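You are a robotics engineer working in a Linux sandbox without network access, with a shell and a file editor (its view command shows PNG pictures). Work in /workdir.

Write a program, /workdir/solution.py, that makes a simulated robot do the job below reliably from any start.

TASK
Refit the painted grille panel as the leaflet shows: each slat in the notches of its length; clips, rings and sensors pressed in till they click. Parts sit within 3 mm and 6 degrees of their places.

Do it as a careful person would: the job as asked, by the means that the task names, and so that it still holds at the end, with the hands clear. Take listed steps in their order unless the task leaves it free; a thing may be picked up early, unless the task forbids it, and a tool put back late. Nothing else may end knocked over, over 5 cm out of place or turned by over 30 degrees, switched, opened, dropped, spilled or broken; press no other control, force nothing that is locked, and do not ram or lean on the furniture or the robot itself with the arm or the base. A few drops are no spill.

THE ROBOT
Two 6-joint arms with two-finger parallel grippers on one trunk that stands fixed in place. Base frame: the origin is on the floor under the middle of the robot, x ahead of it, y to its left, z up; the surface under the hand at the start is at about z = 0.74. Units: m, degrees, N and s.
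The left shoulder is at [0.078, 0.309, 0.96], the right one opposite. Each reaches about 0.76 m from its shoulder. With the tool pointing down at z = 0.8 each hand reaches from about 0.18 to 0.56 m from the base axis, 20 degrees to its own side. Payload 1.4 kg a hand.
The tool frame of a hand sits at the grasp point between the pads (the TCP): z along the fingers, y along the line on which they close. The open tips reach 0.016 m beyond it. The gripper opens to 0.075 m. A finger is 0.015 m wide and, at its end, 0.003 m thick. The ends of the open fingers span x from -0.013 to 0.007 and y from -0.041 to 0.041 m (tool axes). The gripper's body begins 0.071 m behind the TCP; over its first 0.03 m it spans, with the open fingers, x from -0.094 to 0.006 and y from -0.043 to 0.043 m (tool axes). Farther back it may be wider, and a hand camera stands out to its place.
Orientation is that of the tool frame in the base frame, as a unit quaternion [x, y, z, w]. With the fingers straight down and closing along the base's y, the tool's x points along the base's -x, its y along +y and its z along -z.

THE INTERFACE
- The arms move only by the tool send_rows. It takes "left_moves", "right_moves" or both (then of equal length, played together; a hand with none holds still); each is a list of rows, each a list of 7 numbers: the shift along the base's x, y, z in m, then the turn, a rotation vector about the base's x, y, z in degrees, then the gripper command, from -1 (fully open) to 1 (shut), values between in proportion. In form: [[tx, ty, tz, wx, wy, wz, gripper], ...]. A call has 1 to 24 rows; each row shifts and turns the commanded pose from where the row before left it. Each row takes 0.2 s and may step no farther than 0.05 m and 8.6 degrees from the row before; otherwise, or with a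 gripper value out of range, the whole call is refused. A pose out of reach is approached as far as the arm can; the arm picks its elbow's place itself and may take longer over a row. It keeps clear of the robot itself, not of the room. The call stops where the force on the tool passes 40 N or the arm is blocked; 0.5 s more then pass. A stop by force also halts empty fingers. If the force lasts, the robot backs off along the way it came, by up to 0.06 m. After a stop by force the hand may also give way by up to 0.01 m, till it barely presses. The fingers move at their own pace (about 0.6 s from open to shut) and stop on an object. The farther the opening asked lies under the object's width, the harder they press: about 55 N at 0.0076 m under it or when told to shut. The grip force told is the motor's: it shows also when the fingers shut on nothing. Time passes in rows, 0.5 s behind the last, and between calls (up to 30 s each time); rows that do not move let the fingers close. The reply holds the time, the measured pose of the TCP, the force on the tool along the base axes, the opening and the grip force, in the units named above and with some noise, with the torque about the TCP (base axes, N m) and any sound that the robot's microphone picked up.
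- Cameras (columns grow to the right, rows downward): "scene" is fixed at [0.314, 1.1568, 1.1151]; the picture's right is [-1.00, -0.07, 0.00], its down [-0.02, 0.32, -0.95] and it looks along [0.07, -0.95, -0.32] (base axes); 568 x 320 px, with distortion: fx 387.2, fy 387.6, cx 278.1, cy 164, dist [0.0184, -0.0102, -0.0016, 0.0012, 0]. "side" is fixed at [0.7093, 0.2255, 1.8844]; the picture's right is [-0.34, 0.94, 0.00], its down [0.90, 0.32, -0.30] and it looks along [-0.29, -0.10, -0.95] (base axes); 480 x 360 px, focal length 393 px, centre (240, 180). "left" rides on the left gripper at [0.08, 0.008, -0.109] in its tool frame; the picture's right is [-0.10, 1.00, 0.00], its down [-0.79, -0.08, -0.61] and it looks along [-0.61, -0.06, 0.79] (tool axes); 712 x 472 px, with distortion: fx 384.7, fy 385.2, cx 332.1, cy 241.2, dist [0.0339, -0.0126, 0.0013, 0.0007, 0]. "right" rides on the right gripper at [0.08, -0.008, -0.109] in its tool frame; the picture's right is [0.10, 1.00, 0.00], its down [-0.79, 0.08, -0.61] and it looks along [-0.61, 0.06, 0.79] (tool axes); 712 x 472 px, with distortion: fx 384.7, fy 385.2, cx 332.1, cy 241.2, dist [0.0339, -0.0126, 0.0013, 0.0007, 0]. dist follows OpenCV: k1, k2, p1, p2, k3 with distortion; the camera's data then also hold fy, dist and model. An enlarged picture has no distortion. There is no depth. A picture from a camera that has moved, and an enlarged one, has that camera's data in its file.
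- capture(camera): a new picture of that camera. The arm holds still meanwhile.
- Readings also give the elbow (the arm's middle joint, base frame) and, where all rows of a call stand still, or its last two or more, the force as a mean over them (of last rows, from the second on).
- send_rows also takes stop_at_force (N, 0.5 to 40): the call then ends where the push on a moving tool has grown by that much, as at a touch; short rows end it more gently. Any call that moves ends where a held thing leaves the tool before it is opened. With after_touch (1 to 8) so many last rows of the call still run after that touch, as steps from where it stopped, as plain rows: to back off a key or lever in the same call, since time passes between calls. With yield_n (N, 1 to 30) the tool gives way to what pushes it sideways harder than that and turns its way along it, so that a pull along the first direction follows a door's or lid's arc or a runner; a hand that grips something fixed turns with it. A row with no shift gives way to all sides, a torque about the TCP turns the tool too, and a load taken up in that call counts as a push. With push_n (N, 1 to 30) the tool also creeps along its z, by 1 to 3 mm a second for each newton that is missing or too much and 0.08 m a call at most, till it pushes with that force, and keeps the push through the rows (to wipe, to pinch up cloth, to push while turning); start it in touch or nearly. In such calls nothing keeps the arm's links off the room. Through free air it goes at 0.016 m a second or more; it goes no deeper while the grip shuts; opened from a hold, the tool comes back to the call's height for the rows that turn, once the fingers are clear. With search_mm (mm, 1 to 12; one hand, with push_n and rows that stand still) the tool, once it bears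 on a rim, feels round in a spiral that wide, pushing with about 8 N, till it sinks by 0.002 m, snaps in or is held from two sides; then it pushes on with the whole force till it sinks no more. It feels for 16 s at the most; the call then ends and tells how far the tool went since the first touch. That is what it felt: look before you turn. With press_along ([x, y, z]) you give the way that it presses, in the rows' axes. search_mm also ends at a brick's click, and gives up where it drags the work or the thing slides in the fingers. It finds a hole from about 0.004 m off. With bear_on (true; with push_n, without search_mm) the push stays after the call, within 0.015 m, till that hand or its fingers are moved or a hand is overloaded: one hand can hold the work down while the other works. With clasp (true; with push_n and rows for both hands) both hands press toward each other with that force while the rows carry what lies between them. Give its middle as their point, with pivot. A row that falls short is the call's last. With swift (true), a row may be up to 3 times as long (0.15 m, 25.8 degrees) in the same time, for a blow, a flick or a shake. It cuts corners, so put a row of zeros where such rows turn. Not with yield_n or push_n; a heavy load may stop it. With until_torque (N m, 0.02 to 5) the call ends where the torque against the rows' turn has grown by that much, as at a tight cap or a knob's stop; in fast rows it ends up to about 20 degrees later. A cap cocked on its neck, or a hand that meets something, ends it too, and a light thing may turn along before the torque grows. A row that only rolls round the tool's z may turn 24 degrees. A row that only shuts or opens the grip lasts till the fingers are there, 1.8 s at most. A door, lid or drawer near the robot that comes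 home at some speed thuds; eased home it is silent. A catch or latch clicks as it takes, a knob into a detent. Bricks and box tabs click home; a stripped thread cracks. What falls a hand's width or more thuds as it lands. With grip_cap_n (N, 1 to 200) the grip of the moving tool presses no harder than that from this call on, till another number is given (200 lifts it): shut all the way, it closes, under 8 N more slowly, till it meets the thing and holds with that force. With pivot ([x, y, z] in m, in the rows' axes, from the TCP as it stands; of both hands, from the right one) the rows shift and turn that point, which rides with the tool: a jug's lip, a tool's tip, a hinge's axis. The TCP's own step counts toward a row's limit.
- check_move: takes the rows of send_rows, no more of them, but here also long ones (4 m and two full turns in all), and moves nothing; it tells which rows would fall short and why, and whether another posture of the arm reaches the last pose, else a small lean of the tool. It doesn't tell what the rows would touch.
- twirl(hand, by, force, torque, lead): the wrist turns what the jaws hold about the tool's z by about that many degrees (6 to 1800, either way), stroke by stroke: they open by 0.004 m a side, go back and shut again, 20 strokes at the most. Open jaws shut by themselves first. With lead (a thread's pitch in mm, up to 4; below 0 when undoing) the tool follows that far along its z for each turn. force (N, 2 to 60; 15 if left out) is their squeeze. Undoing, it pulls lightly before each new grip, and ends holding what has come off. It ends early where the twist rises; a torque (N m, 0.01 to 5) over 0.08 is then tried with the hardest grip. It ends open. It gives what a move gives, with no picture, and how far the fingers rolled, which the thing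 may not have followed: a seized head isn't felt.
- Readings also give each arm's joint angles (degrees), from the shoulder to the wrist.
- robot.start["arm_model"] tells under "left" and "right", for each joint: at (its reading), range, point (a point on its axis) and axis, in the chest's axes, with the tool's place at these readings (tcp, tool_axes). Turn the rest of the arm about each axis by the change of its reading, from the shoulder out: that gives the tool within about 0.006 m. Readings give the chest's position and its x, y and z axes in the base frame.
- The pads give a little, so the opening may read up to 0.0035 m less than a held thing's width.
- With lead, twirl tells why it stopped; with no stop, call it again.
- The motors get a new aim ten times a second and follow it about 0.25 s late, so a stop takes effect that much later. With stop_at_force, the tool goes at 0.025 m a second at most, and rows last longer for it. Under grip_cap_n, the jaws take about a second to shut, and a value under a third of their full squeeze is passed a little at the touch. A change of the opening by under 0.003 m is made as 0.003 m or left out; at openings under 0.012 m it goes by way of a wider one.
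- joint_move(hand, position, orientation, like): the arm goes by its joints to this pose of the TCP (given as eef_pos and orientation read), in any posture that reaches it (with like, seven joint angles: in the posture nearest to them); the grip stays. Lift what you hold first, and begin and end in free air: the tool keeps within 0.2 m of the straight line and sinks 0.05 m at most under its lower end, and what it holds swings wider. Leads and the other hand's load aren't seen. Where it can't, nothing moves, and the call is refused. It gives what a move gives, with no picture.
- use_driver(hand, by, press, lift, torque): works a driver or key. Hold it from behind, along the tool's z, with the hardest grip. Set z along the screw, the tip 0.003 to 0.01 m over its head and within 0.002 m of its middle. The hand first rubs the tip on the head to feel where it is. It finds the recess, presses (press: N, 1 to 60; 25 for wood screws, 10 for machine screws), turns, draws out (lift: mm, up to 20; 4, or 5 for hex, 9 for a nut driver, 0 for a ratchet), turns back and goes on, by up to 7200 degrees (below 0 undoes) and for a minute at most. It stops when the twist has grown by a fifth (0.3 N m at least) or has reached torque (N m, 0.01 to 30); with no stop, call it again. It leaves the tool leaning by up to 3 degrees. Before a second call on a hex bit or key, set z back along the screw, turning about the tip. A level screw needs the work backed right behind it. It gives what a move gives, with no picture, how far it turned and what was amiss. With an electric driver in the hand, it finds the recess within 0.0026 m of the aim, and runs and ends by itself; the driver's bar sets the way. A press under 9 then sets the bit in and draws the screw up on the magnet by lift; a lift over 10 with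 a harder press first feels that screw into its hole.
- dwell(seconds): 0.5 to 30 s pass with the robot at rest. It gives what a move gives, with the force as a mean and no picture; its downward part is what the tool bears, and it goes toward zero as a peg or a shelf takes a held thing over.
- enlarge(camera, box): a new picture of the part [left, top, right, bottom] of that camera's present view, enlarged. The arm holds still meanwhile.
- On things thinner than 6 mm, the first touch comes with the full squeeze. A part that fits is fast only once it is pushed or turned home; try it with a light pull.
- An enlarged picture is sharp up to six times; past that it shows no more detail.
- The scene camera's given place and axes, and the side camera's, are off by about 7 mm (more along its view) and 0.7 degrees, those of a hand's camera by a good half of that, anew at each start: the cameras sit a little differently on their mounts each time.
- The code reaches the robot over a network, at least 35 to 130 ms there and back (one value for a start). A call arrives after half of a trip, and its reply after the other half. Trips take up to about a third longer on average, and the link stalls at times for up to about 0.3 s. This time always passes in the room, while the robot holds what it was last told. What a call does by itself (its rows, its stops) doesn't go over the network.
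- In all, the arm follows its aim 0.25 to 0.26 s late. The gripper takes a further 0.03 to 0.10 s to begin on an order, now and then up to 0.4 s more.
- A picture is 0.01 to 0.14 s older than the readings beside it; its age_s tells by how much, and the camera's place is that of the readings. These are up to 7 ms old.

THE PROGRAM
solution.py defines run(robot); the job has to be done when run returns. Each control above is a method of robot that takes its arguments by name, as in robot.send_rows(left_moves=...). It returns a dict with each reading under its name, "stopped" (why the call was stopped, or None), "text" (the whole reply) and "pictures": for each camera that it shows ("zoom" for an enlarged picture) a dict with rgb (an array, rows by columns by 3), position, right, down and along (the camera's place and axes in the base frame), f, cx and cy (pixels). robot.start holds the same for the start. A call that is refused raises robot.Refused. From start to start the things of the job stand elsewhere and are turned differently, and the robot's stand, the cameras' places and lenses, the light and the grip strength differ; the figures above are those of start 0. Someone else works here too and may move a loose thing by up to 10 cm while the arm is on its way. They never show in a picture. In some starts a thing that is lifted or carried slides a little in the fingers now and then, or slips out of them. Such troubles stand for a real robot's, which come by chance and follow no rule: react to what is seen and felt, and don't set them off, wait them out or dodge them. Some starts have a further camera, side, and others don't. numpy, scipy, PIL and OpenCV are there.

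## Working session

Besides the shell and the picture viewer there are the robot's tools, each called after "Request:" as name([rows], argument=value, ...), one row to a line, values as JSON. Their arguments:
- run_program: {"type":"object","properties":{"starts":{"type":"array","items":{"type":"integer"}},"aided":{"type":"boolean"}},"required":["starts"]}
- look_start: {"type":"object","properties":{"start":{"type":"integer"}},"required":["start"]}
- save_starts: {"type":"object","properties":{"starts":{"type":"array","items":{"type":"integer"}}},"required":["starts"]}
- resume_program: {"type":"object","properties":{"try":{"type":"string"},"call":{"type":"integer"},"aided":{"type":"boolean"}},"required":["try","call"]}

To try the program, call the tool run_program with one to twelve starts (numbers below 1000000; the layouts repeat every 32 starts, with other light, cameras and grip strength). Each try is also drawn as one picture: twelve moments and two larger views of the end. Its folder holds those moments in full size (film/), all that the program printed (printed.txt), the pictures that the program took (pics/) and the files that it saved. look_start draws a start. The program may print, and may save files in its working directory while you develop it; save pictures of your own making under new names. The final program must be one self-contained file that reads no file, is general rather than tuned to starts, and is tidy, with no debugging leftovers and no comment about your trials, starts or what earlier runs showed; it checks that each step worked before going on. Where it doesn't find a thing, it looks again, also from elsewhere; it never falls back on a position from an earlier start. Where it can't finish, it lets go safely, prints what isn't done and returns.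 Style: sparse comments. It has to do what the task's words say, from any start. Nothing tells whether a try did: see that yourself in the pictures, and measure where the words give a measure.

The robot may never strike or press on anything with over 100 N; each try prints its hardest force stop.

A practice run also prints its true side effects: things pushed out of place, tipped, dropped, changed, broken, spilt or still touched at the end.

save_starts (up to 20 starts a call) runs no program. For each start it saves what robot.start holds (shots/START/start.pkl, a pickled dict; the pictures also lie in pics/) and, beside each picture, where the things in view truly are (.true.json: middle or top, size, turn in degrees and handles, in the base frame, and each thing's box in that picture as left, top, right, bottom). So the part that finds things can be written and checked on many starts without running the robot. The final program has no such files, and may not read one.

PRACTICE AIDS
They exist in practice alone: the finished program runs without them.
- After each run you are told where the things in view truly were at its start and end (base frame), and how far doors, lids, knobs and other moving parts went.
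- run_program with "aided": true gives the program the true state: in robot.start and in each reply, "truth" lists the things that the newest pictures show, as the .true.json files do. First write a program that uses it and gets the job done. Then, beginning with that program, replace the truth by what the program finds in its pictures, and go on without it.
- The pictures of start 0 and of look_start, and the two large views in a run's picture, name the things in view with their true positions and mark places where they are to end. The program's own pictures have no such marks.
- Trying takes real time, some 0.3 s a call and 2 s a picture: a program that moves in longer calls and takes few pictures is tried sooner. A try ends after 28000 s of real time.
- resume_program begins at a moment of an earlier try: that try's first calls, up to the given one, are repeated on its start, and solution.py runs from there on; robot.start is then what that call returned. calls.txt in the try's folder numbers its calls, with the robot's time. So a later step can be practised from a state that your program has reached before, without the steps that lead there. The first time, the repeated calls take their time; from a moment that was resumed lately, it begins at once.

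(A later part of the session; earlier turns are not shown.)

View /workdir/tmp/a.png

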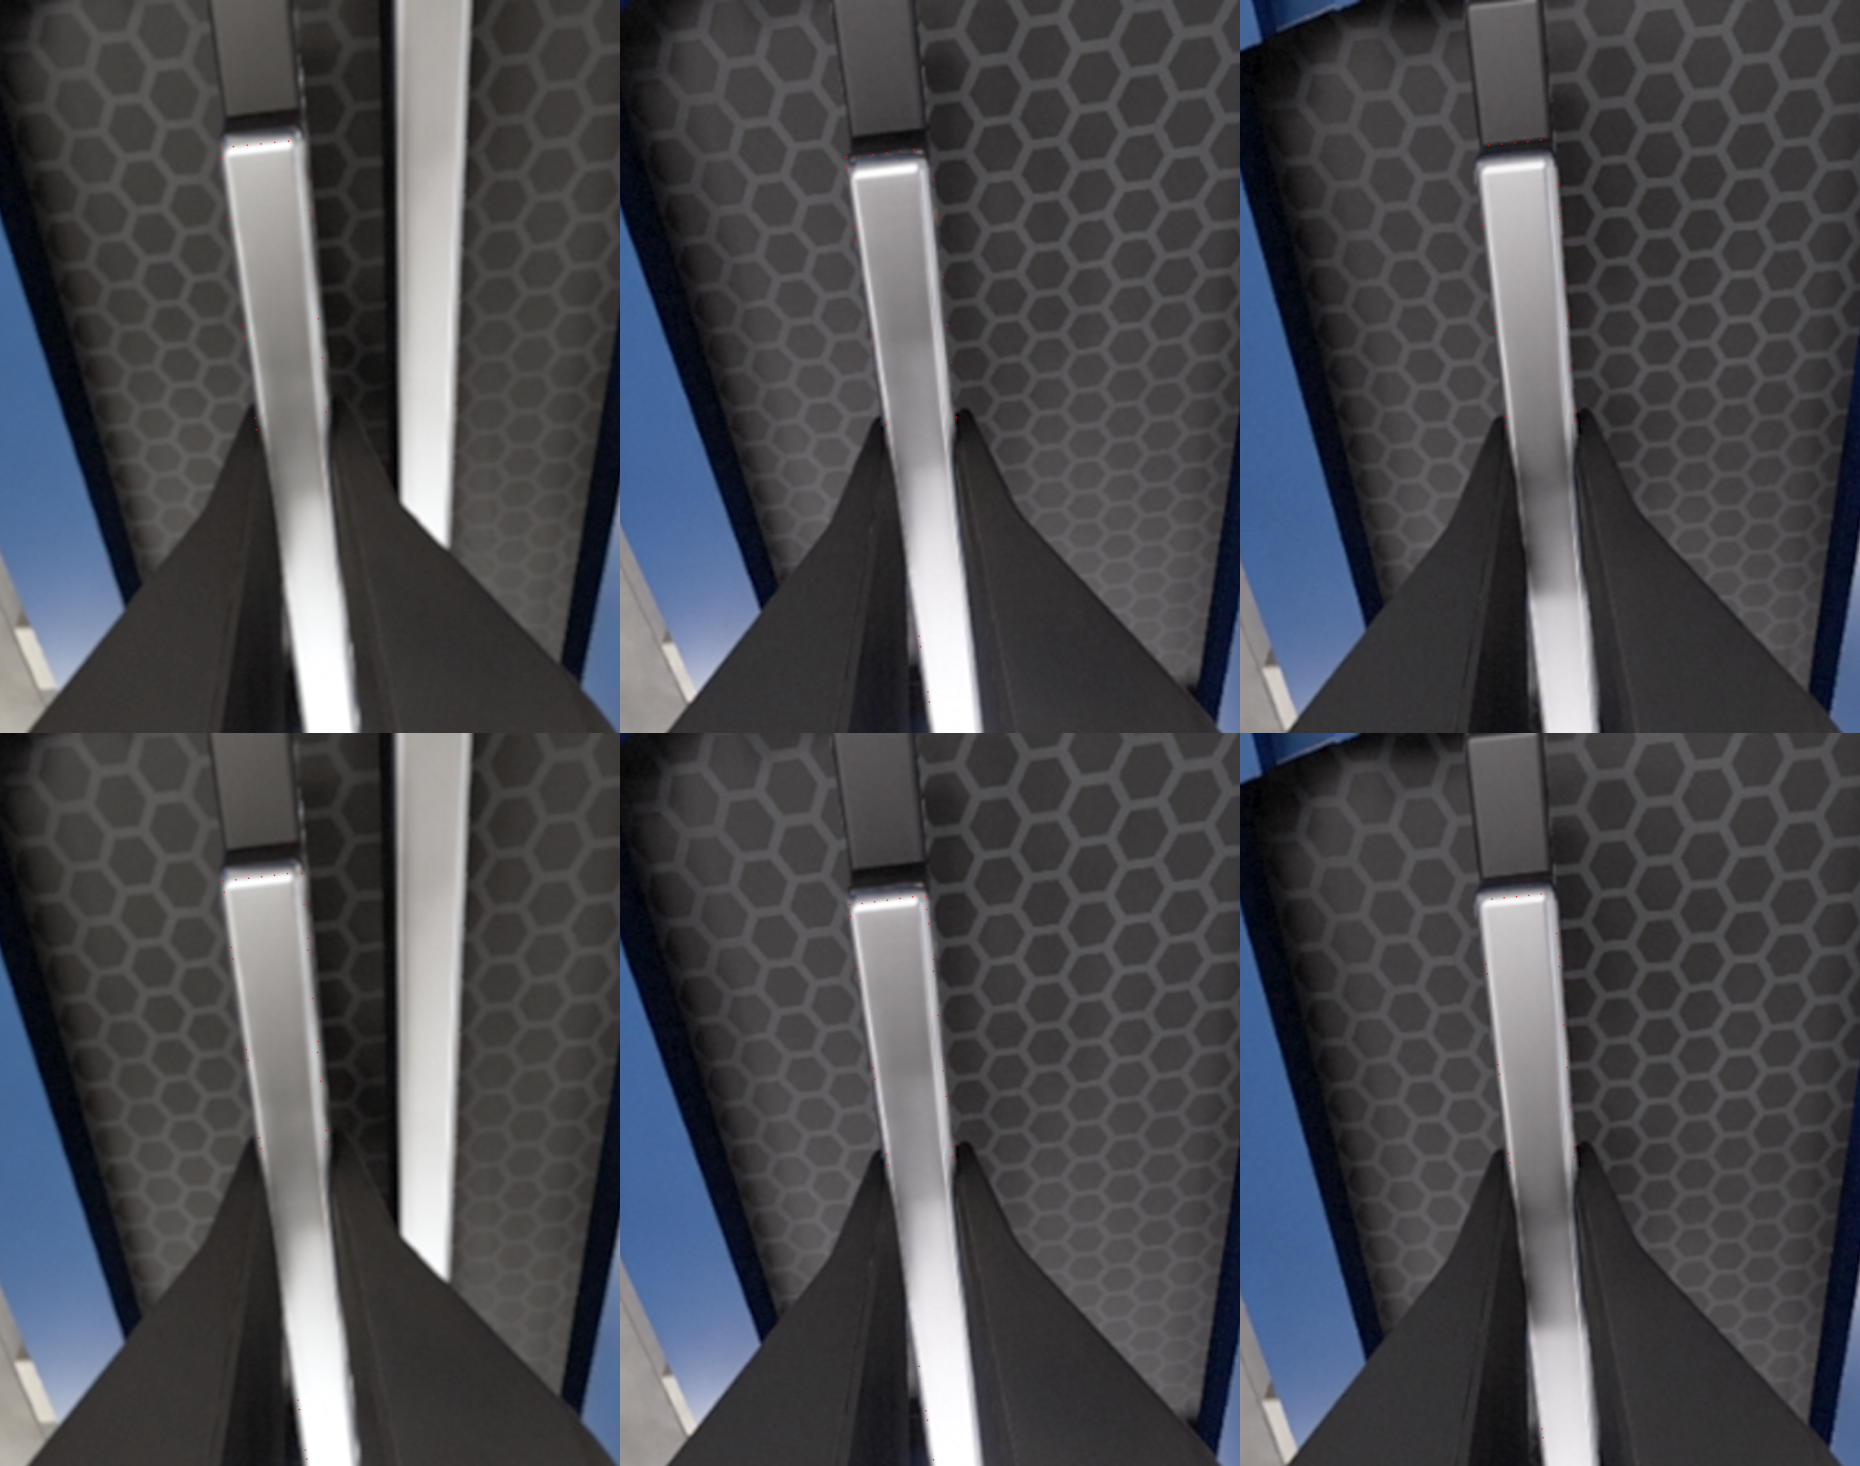

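```bash
cd /workdir && cp src_019/c_vision.py src/ && diff -r src src_019; wc -l src/*.py; cat src/j_job.py
```

```text
   108 src/a_geom.py
   357 src/b_shapes.py
   284 src/c_vision.py
   310 src/d_search.py
   269 src/e_arm.py
   106 src/f_plan.py
   261 src/g_bench.py
   167 src/h_grasp.py
   400 src/i_hands.py
   181 src/j_job.py
  2443 total


# ---------------------------------------------------------------- the job

class Job(Hands):
    rechecked = False

    def open_seats(self, kind):
        taken = [part.seat for part in self.parts if part.kind is kind]
        return [k for k in range(len(kind.seats)) if k not in taken]

    def choose(self, parts):
        """The part to fit next: its cost, the part, the number of its seat, the arm and the price of each grip."""
        kind, relief = parts[0].kind, self.relief()
        G, own = grips(kind)
        seats = self.open_seats(kind)
        around = self.relief(parts[0]) if parts[0].astray else relief
        puts = np.array([[puttings(arm, kind, kind.seats[k], G, around)[0] for k in seats] for arm in self.arms])
        takes = np.array([[takings(arm, kind, part.T, G, relief)[0] + own for part in parts] for arm in self.arms])
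        costs = (takes[:, :, None] + puts[:, None]).min(3)
        pairs = list(zip(*linear_sum_assignment(np.minimum(costs.min(0), DETOUR + 1))))
        i, j = min(pairs, key=lambda pair: min(costs[:, pair[0], pair[1]].min(), DETOUR + 1 + takes[:, pair[0]].min()) - 5 * parts[pair[0]].score)
        k = costs[:, i, j].argmin()
        note("costs", costs.min(0).round(1).tolist(), i, j, k)
        return costs[k, i, j], parts[i], seats[j], self.arms[k], puts[k, j]

    def staging(self, part, seat):
        """Where to lay a part down so that it can go on to its seat: the cost, the arm, the place and the price of each grip."""
        kind, relief = part.kind, self.relief(part)
        G, own = grips(kind)
        overturned = kind.round and part.T[2, 2] < -0.5
        rest = kind.rests[-2 if overturned else 0]
        places = self.free_places(part, rest, 6 if not kind.round else 1 if rest[2, 2] > 0.99 else 12)
        if not len(places):
            return np.inf, None, None, None
        puts = [np.minimum(puttings(arm, kind, kind.seats[seat], G, relief)[0], 30 if overturned else np.inf) for arm in self.arms]
        onward = np.min([(takings(arm, kind, places, G, relief, loose=False)[0] + own + put).min(1) for arm, put in zip(self.arms, puts)], 0)
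        best = np.argsort(onward)[:40]
        options = []
        for arm in self.arms:
            costs = takings(arm, kind, part.T, G, self.relief())[0] + own
            prices = np.full((len(best), len(G)), np.inf)
            able = np.isfinite(costs)
            if able.any():
                prices[:, able] = puttings(arm, kind, places[best], G[able], relief, span(24 * overturned, 12))[0]
            totals = (prices + costs).min(1) + 1.5 * onward[best]
            k = totals.argmin()
            options.append((totals[k], arm, places[best[k]], prices[k]))
            note("staging", arm.side, len(places), round(totals[k], 1), round(onward[best[k]], 1), (places[best[k]][:2, 3] / MM).round())
        return min(options, key=lambda option: option[0])

    def secure(self, part, seat, clicked=False):
        """Makes sure that a part which was put in its seat is home."""
        part.T, part.astray = part.kind.seats[seat], True
        if not part.kind.clicks:
            self.confirm(part)
        elif not clicked and not any(self.push(part, force) for force in (27, 30, 30)):
            raise Gone(part, "doesn't click")
        part.seat = seat
        for arm in self.arms:
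            arm.failures.clear()

    def rescue(self, part):
        """Moves a part that no usual grip suits to a free place, and turns it over if it needs that."""
        costs = [seizings(arm, part, self.relief())[0].min() for arm in self.arms]
        note("RESCUE", part.kind.name, np.round(costs, 1), (part.middle / MM).round(), round(part.T[2, 2], 2))
        if np.isinf(min(costs)):
            self.refute(part, "lies where it can't be taken")
        arm, other = self.arms if costs[0] < costs[1] else self.arms[::-1]
        overturned = part.T[2, 2] < 0.5 and (part.kind is RING or not part.kind.round)
        self.take(arm, part)
        if overturned:
            self.hand_over(arm, other)
        self.put_back(other if overturned else arm)

    def fit_one(self, family):
        """Takes a part to its seat or, where no one grip will do, to a better place on the table."""
        parts = sorted(self.loose(family), key=lambda part: (not part.astray, -part.score))
        first = parts[0]
        if first.astray or family is SLATS:
            parts = [first]
        if family is SLATS and not (first.astray and self.open_seats(first.kind)):
            self.identify(first, [kind for kind in SLATS if self.open_seats(kind)])
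        for seat in self.open_seats(first.kind):
            if first.kind.apart(first.T, first.kind.seats[seat]) < first.kind.entry / 2 and first.T[2, 2] > 0.5 and not self.rechecked:
                self.rechecked = True
                return self.secure(first, seat)
        cost, part, seat, arm, prices = self.choose(parts)
        if cost > DETOUR:
            detour, other, place, tolls = self.staging(part, seat)
            if detour < cost:
                self.take(other, part, tolls)
                return self.lay_down(other, place)
        if np.isinf(cost):
            return self.rescue(part)
        self.take(arm, part, prices)
        arm.clicked = self.rechecked = False
        (self.feel_in if part.kind.round else self.lay_in)(arm, part.kind.seats[seat])
        self.let_go(arm)
        self.secure(part, seat, arm.clicked)

    def search(self, family, kind, around, unlike):
        """Looks at a place from three sides, and returns the views."""
        views = []
        for _ in range(3):
            views.append(self.view_of(np.r_[around[:2], TABLE] + grid((-0.1, 0.1), (-0.1, 0.1), [0]), 0.33, unlike=unlike + views, steep=True))
        keep("search%d" % _REC.n, dict(views=[pack(v) for v in views], lost=(kind.name, shift(*around)), truth=_REC.last.get("truth"), state=state_of(self)))
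        self.take_stock(self.shown(views, family, kind, around))
        return views

    def shown(self, views, family, kind, around):
        """The loose parts that views show round a place. What was known there before counts for less."""
        for part in self.loose(KINDS):
            part.score *= 0.8 if norm(part.middle[:2] - around[:2]) < 0.1 and (part.kind in family or not part.astray) else 1
        evidence = Evidence(views, around[:2] - 0.18, around[:2] + 0.18, TABLE, self.fixtures())
        found = find_parts(views, evidence, [other for other in FAMILIES if self.lacking(other)], self.fixtures(), family)
        solid = self.fixtures() + [(part.shape, part.T) for part in self.parts if part.kind not in family or part.seat is not None or not part.astray]
        found += find_astray(views, kind, around, [kind.seats[k] for k in self.open_seats(kind)], solid)
        note("found", [(p.kind.name[:9], p.astray, round(float(p.score), 2), p.dev, (p.middle / MM).round().tolist(), round(angle_between(p.T[:3, 2], UP) / DEG)) for p in distinct(found) if p.kind in family])
        return found

    def find_again(self, family, lost):
        """Looks round where a part was last, over the whole table, round there from elsewhere, and over the panel."""
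        kind = next(kind for kind in [lost.kind] + family if self.open_seats(kind))
        views = []
        for around in (lost.middle, None, lost.middle, np.array([0, 0.12, 0]), np.array([0, -0.12, 0])):
            if around is None:
                self.scan([], family)
            else:
                views = self.search(family, kind, around, views)
            if sum(part.score > 0.5 for part in self.loose(family)) == self.lacking(family):
                break

    def fit_family(self, family):
        lost, missing = None, False
        for _ in range(3 * self.lacking(family) + 12):
            try:
                for arm in self.arms:
                    if arm.load is not None:
                        self.put_back(arm)
                if missing or not self.loose(family):
                    self.find_again(family, lost or Part(family[0], np.eye(4)))
                    missing = False
                if not self.loose(family):
                    break
                self.fit_one(family)
            except Trouble as trouble:
                print(f"Trying again: {trouble}.")
                note("TROUBLE", trouble)
                if isinstance(trouble, Gone):
                    tell(self, trouble.part)  # dev
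                    self.parts.remove(trouble.part)
                    doubtful = trouble.part in self.refuted and trouble.part.score < 0.66
                    lost, missing = lost if lost and doubtful else trouble.part, True
            save_state(self)  # dev
            if not self.lacking(family):
                return
        raise Trouble(f"a {family[0].name if len(family) == 1 else 'slat'} can't be found or fitted")

    def leave(self):
        """Lays down whatever is held, and takes both hands clear."""
        for arm in sorted(self.arms, key=lambda arm: arm.side in self.parked):
            with contextlib.suppress(Trouble):
                if arm.load is not None:
                    self.put_back(arm)
            with contextlib.suppress(Trouble):
                self.park(arm)


def run(robot):
    job = Job(robot)
    try:
        job.survey()
        for family in FAMILIES:
            job.fit_family(family)
    except Trouble as trouble:
        print(f"Stopped: {trouble}.")
    finally:
        job.leave()
    undone = [f"{len(job.open_seats(kind))} x {kind.name}" for kind in KINDS if job.open_seats(kind)]
    print("Not fitted: " + ", ".join(undone) + "." if undone else "All parts are fitted.")
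```

```bash
cd /workdir && cat src/d_search.py
```

```text
# ---------------------------------------------------------------- finding things

def blueness(rgb):
    rgb = rgb.astype(np.float32)
    return np.clip(((rgb[..., 2] - rgb[..., 0]) / (rgb.mean(-1) + 20) - 0.1) / 0.25, 0, 1)


class Overhead:
    """A view redrawn as from straight above, on level planes. Columns run along x, rows along y."""

    def __init__(self, view, low, high, step):
        self.view, self.low, self.step = view, np.array(low), step
        self.x, self.y = np.meshgrid(*(np.arange(a, b, step, dtype=np.float32) for a, b in zip(low, high)))

    def layer(self, z):
        uv = self.view.project(np.dstack([self.x, self.y, np.full_like(self.x, z)])).astype(np.float32)
        return cv2.remap(self.view.rgb, uv, None, cv2.INTER_LINEAR, borderMode=cv2.BORDER_REPLICATE), self.view.sees(uv)


def sharpness(view, cameras, points, margin=20):
    """How well a camera like that of view would show level things at points from each pose, from 0 to 0.75."""
    local = apply(inv(cameras), points)
    uv = view.project(apply(view.T, local))
    rays = points - cameras[:, None, :3, 3]
    detail = view.f[0] * MM * -rays[..., 2] / (rays ** 2).sum(-1)
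    seen = view.inside(uv, margin) & view.sees(uv) & (local[..., 2] > 0.05)
    return (np.minimum(detail ** 2, 0.75) * seen).astype(np.float32)


def sight_panel(view, turns):
    """Where the panel is by its paint alone, and the share of the paint that shows there."""
    top = Overhead(view, (-0.45, -0.6), (0.45, 0.6), 4 * MM)
    rgb, seen = top.layer(0)
    paint = (blueness(rgb) - 0.4) * seen
    u, v = np.meshgrid(span(236, 4), span(236, 4))
    found = []
    for a in turns:
        x, y = u * np.cos(a) + v * np.sin(a), np.abs(v * np.cos(a) - u * np.sin(a))
        face = (np.abs(x) < 75) & (y < np.minimum(220, 231 + 0.55 * x)) & ((np.abs(x) > 53) | (y > 98 + x / 4)) & (np.hypot(x - 22, y - 181) > 21)
        match = cv2.filter2D(paint.astype(np.float32), -1, face / (0.6 * face.sum()), borderType=cv2.BORDER_CONSTANT)
        k = match.argmax()
        found.append((match.flat[k], shift(top.x.flat[k], top.y.flat[k]) @ spin(a)))
    return max(found, key=lambda item: item[0])


def fit_fingers(views, width):
    """The camera's true pose in the tool frame, from views that are placed in that frame."""
    hand, view = hand_shape(width), views[0]
    offsets = grid(span(14 * MM, 0.7 * MM), span(14 * MM, 0.7 * MM), span(8 * MM, 4 * MM)) @ view.T[:3, :3].T
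    poses = shift(*offsets.T)
    start = poses[edge_scores(view, hand, np.eye(4), poses).argmax()]
    fit = refine(views, hand, start, [5 * MM] * 3 + [0.25 * DEG] * 3, view.eye, rounds=((6, 3), (5, 2), (3, 1), (3, 0.6)), anchor=np.eye(4))
    return inv(fit.T) @ view.T, fit.score


def find_leaflet(view):
    steps = grid(span(0.1, 4 * MM), span(0.2, 5 * MM), [0], [0], [0], span(8 * DEG, 2 * DEG))
    others, fits = [(PANEL, np.eye(4))], []
    for yaw in (-17 * DEG, 0, 17 * DEG):
        T = shift(0.2, 0, TABLE) @ spin(yaw)
        poses = nudged(T, steps, T[:3, 3])
        T = poses[edge_scores(view, LEAFLET, T, poses, others, 3).argmax()]
        fits.append(refine([view], LEAFLET, T, (0.02, 0.02, 0.001, 0.002, 0.03, 0.1), T[:3, 3], others, ((8, 4), (5, 2), (3, 1))))
    best = max(fits, key=lambda fit: fit.score * (fit.count > 25))
    return best.T if best.score > 0.5 and best.count > 25 else None


class Evidence:
    """What several views show on level planes over a patch of table or panel: edges by direction, and tones."""

    STEP, LEVELS, RIM = 2 * MM, np.array([6, 11, 15, 21, 26]) * MM, 66
    DARK, LIGHT, WHITE, WOOD = 8, 9, 10, 11

    def __init__(self, views, low, high, ground, fixtures):
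        self.low, self.ground = np.array(low), ground
        self.cells = np.ceil((np.array(high) - low) / self.STEP / 4).astype(int) * 4
        sums = np.zeros((len(self.LEVELS), 13, *self.cells), np.uint16)
        coarse = self.low + self.STEP * (4 * grid(*(np.arange(n // 4) for n in self.cells)) + 1.5)
        coarse = np.c_[coarse, np.full(len(coarse), ground + 14 * MM)]
        scene = Scene(fixtures)
        for view in views:
            weight = 30 * sharpness(view, view.T[None], coarse, 3)[0]
            lit = np.nonzero(weight > 2)[0]
            if len(lit):
                weight[lit] *= scene.cast(view.eye, unit(coarse[lit] - view.eye))[0] > np.linalg.norm(coarse[lit] - view.eye, axis=1)
                self.gather(view, (weight * (weight > 2)).astype(np.uint16).reshape(self.cells // 4).repeat(4, 0).repeat(4, 1), sums)
        self.maps = np.zeros((len(self.LEVELS), 12, *(self.cells + 2 * self.RIM)), np.uint8)
        for level, layer in enumerate(sums):
            self.maps[level, :, self.RIM:-self.RIM, self.RIM:-self.RIM] = layer[:12] * (255 / np.maximum(layer[12], 1)).astype(np.float32)

    def gather(self, view, weights, sums):
        i, j = np.nonzero(weights)
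        points = np.c_[self.low + self.STEP * np.c_[i, j], np.full(len(i), self.ground + 14 * MM)]
        flow = [(view.project(points + step) - view.project(points)).astype(np.float32) for step in MM * np.eye(3)[:2]]
        index = [map_index((np.cos(a) * flow[0] + np.sin(a) * flow[1])[:, ::-1] * (-1, 1), np.zeros(1)) for a in np.arange(8) * np.pi / 8]
        for level, height in enumerate(self.LEVELS):
            points[:, 2] = self.ground + height
            uv = view.project(points)
            u, v = np.clip(uv + 0.5, 0, view.size - 1).astype(np.int32).T
            rgb = view.rgb[v, u].astype(np.float32)
            dark, wood = view.darkness(rgb), (rgb[:, 0] > 1.6 * rgb[:, 2] + 8) & (rgb[:, 0] > 0.6 * view.grey)
            layers = [edge_maps(view, 2)[k, v, u] / np.float32(255) for k in index] + [dark, (1 - dark) * (1 - blueness(rgb)), view.whiteness(rgb), wood, 1]
            weight = 8 * weights[i, j] * view.sees(uv)
            for channel, layer in enumerate(layers):
                sums[level, channel][i, j] += (layer * weight).astype(np.uint16)

    def spots(self, kind, rest, count):
        """The poses at which a part that rests like this suits the evidence best."""
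        x, y, z, direction, channel = template(kind, rest, self.ground == TABLE).T
        levels = np.abs(z[:, None] - self.LEVELS).argmin(1)
        best, best_yaw = np.zeros(self.cells, np.uint16), np.zeros(self.cells, np.float32)
        for yaw in yaws_of(kind, rest):
            channels = np.where(channel < 0, np.round((direction + yaw) * 8 / np.pi) % 8, channel).astype(int)
            i, j = np.round(apply(spin(yaw), np.c_[x, y, z])[:, :2] / self.STEP).astype(int).T + self.RIM
            total = np.zeros(self.cells, np.uint16)
            for level, k, a, b in zip(levels, channels, i, j):
                total += self.maps[level, k, a:a + self.cells[0], b:b + self.cells[1]]
            best_yaw[total > best] = yaw
            best = np.maximum(best, total)
        found = []
        while len(found) < count and best.max() > 0.45 * 255 * len(x):
            cell = np.array(np.unravel_index(best.argmax(), best.shape))
            T = shift(*(self.low + self.STEP * cell), self.ground) @ spin(best_yaw[tuple(cell)]) @ kind.rests[rest]
            found.append((best.max() / 255 / len(x), T))
            taken = cv2.convexHull(np.round((apply(T, kind.shape.hull)[:, :2] - self.low) / self.STEP).astype(np.int32)[:, ::-1].copy())
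            cv2.fillConvexPoly(best, taken, 0)
            cv2.polylines(best, [taken], True, 0, 5)
        return found

    def blocks(self):
        """Wooden things on the table, as boxes."""
        wood = cv2.morphologyEx((self.maps[2, self.WOOD] > 110).astype(np.uint8), cv2.MORPH_OPEN, np.ones((5, 5), np.uint8))
        found = []
        for contour in cv2.findContours(wood, cv2.RETR_EXTERNAL, cv2.CHAIN_APPROX_SIMPLE)[0]:
            if cv2.contourArea(contour) > 200:
                s = Shape()
                s.prism((self.low + self.STEP * (cv2.boxPoints(cv2.minAreaRect(contour))[:, ::-1] - self.RIM)) / MM, -30, -8)
                found.append((s.done(), np.eye(4)))
        return found


def yaws_of(kind, rest):
    if kind.round:
        return [0.0] if abs(kind.rests[rest][2, 2]) > 0.99 else np.arange(16) * np.pi / 8
    return np.arange(0, 180 if abs(kind.rests[rest][2, 2]) > 0.99 else 360, 2 if kind in SLATS else 3) * DEG


@functools.lru_cache(None)
def template(kind, rest, on_table):
    """A resting part from above: x, y, height, and an edge's direction or else the channel of a tone."""
    T = kind.rests[rest]
    above = View({"rgb": np.zeros((400, 400, 3)), "f": 1400, "cx": 200, "cy": 200}, shift(0, 0, 1) @ turn(0, np.pi))
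    points, tangents, _ = outline(above, kind.shape, T)
    level = (np.abs(tangents[:, 2]) < 0.5) & (points[:, 2] > 3 * MM)
    rows = [thinned(np.c_[points, np.arctan2(tangents[:, 1], tangents[:, 0]), np.full(len(points), -1)][level], 48)]
    size = np.abs(apply(T, kind.shape.hull)).max(0) + 7 * MM
    points = grid(span(size[0], 1.5 * MM), span(size[1], 1.5 * MM), [10 * MM])
    rays, scene = unit(points - above.eye), Scene([(kind.shape, T)])
    depth, tone, _ = scene.cast(above.eye, rays, -1.5 * MM)
    beside = (scene.cast(above.eye, rays, 4 * MM)[2] < 0) & (scene.cast(above.eye, rays, 7 * MM)[2] == 0)
    points[:, 2] = np.where(np.isfinite(depth), 1 - depth, 10 * MM)
    light = (beside, Evidence.LIGHT, 14) if on_table else (tone == CHROME, Evidence.LIGHT, 20)
    for where, channel, count in ((tone == DARK, Evidence.DARK, 24 if on_table else 10), (tone == WHITE, Evidence.WHITE, 24), light):
        rows.append(thinned(np.c_[points, np.zeros(len(points)), np.full(len(points), channel)][where], count))
    return np.vstack(rows)


def thinned(rows, count):
    """So many rows whose points lie far apart."""
    chosen, apart = [], np.ones(len(rows))
    for _ in range(min(count, len(rows))):
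        chosen.append(apart.argmax())
        apart = np.minimum(apart, np.linalg.norm(rows[:, :2] - rows[chosen[-1], :2], axis=1))
    return rows[chosen]


def fit_resting(view, kind, T, others, reach=6 * MM, rise=1.5 * MM, any_way=True):
    """A part that rests about at T, fitted to a view and scored. A round one that lies may point any way."""
    middle = apply(T, kind.shape.middle)
    axes = spin(0 if kind.round else heading(T[:3, 0]))[:3, :3]
    across = span(reach, 1.2 * MM)
    grazing = angle_between(view.eye - middle, UP) > 55 * DEG
    offsets = grid(across if kind.round else [0], across, span(3 * MM * grazing, 1.5 * MM)) @ axes.T
    lying = kind.round and abs(T[2, 2]) < 0.99
    fits = []
    for yaw in np.arange(8 if lying and any_way else 1) * np.pi / 4:
        start = moved(T, np.r_[0, 0, 0, 0, 0, yaw], middle)
        turns = span(16 * DEG, 8 * DEG) if lying else [0] if kind.round else span(reach / 0.12, 0.7 * DEG)
        poses = nudged(start, np.array([np.r_[offset, 0, 0, a] for offset in offsets for a in turns]), middle)
        scores = edge_scores(view, kind.shape, start, poses, others)
        if not kind.round:
            start = poses[scores.argmax()]
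            along = span((8 if kind in SLATS else 2) * reach, MM)
            poses = start @ shift(along)
            scores = edge_scores(view, kind.shape, start, poses, others) - 0.5 * np.abs(along)
        fits.append((scores.max(), poses[scores.argmax()]))
    best = Part(kind, T, 0.0)
    for _, start in sorted(fits, key=lambda item: -item[0])[:3]:
        level = 4 * DEG if lying else 0.4 * DEG
        fit = refine([view], kind.shape, start, (4 * MM, 4 * MM, rise, level, level, 10 * DEG), None, others)
        like, sight = likeness(view, kind.shape, fit.T, others)
        if fit.score * like > best.score:
            best.T, best.score, best.sight, best.edges = fit.T, fit.score * like, sight, fit.score
            best.dev = (round(fit.score, 2), round(float(like), 2), fit.count)  # dev
    return best


def overlap(a, b):
    outlines = [cv2.convexHull(part.corners[:, :2].astype(np.float32) * 1000) for part in (a, b)]
    return cv2.intersectConvexConvex(*outlines)[0] / min(map(cv2.contourArea, outlines))


def find_parts(views, evidence, families, others, fallen=()):
    """All parts of these families that the views may show on the table. Fallen kinds may lie in any way."""
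    jobs = []
    for family in families:
        kind = family[(len(family) - 1) // 2]
        for rest in range(len(kind.rests) if kind in fallen else 1):
            for rough, T in evidence.spots(kind, rest, 3 * len(family) * len(kind.seats) + 2):
                if (np.abs(T[:2, 3]) < PANEL.hull[:, :2].max(0)).all():
                    continue
                corners = apply(T, kind.shape.hull)
                merits = np.array([np.sqrt(sharpness(view, view.T[None], corners, 6)[0]).mean() for view in views])
                jobs += [(k, family, T, rough) for k in np.argsort(-merits)[:2] if merits[k] > 0.7 * merits.max() > 0]
    found = []
    for k, family, T, rough in sorted(jobs, key=lambda job: job[0]):
        part = max((fit_resting(views[k], kind, T, others) for kind in family), key=lambda part: part.score)
        ray = part.middle - views[k].eye
        part.T = shift(*ray * (evidence.ground - part.corners[:, 2].min()) / ray[2]) @ part.T
        part.rough, part.view = rough, k  # dev
        part.score *= min(part.sight + 0.15, 1)
        found.append(part)
    return [part for part in found if part.score > 0.35]


def distinct(parts):
    """The surest of parts that would lie in each other, the surest first."""
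    kept = []
    for part in sorted(parts, key=lambda part: -part.score):
        if all(overlap(part, other) < 0.3 or (part.astray or other.astray) and part.kind.width != other.kind.width for other in kept):
            kept.append(part)
    return kept


def along_rays(kind, T, eye):
    """Poses that look like T from eye, but lie higher, lower or aslant."""
    heights = np.arange(-30, 25, 3) * MM
    ends = apply(T, kind.ends)
    rays = (ends - eye) / (ends - eye)[:, 2:]
    if kind.round:
        height, a, b = grid(heights, span(30 * DEG, 15 * DEG), span(30 * DEG, 15 * DEG)).T
        steps = np.c_[np.outer(height, rays.mean(0)), a, b, 0 * a]
    else:
        lifted = ends + grid(heights, heights)[..., None] * rays
        steps = np.c_[lifted.mean(1) - ends.mean(0), np.cross(T[:3, 0], unit(lifted[:, 0] - lifted[:, 1]))]
    return nudged(T, steps, ends.mean(0))


def known_edges(view, things):
    """Where a view shows the edges of known things, and their normals."""
    rows = [image_edges(view, *outline(view, shape, T, things[:k] + things[k + 1:])[:2]) for k, (shape, T) in enumerate(things) if len(shape.edges)]
    return [np.vstack(column) for column in zip(*rows)]


def own_edges(view, shape, T, others, known):
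    """How clearly a view shows each edge point of a shape that isn't on an edge of a known thing."""
    points, tangents, signs = outline(view, shape, T, others)
    if not len(points):
        return []
    uv, normals = image_edges(view, points, tangents)
    offsets, strengths = view.edges_across(uv, normals, signs, 3)
    apart = uv[:, None] - known[0]
    shared = (np.abs((apart * known[1]).sum(2)) < 2) & (np.linalg.norm(apart, axis=2) < 12) & (np.abs(normals @ known[1].T) > 0.97)
    return ((np.abs(offsets) < 1.2) * strengths ** 2 / (strengths ** 2 + 9)).max(1)[~shared.any(1)]


def find_astray(views, kind, around, seats, others):
    """Parts that lie on the panel or on other things: sought in each view alone, then moved along its rays till all agree."""
    relief = Relief(others)

    def likeliest(T, poses):
        scores = sum(edge_scores(view, kind.shape, T, poses) for view in views)
        return scores.max(), poses[scores.argmax()]

    def rests(T, play):
        points = apply(T, kind.shape.points)
        buried = np.mean(relief.height(points) > points[:, 2] + play) > 0.2
        return not buried and (relief.height(points, 3) - points[:, 2]).max() > -play and relief.height(points, 2).max() > TABLE

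    guesses = []
    for view in views:
        evidence = Evidence([view], around[:2] - 0.16, around[:2] + 0.16, 0.0, others[:1])
        for rest in range(len(kind.rests)):
            for _, T in evidence.spots(kind, rest, 10):
                score, T = likeliest(T, along_rays(kind, T, view.eye))
                guesses.append((score, T) if kind.round else likeliest(T, T @ shift(span(90 * MM, MM))))
    guesses = [T for _, T in sorted(guesses, key=lambda guess: -guess[0]) if rests(T, 6 * MM)]
    found, known = [], [known_edges(view, others) for view in views]
    for T in seats + [raised(seat, kind.entry / 2) for seat in seats] + guesses[:16]:
        cov = scatter(T, [3 * MM] * 3 + [8 * DEG] * 3 if kind.round else [4 * MM, 3 * MM, 3 * MM, 5 * DEG, 2 * DEG, 1.5 * DEG])
        fit = pin_down(views, kind.shape, T, cov, apply(T, kind.shape.middle), others, 0.7)
        if fit.count > 40 and (rests(fit.T, 3.5 * MM) or any(kind.apart(fit.T, seat) < kind.entry / 2 for seat in seats)):
            like, sight = np.median([likeness(view, kind.shape, fit.T, others) for view in views], 0)
            own = np.concatenate([own_edges(view, kind.shape, fit.T, others, edges) for view, edges in zip(views, known)])
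            likely = 0.85 if fit.T[2, 2] < -0.5 else 1
            found.append(Part(kind, fit.T, likely * own.sum() / (len(own) + 10) * np.sqrt(like) * min(sight + 0.5, 1), astray=True))
            found[-1].dev = (round(fit.score, 2), round(float(like), 2), fit.count, round(float(sight), 2), len(own), round(float(own.sum() / max(len(own), 1)), 2))  # dev
    return [part for part in found if part.score > 0.35]
```

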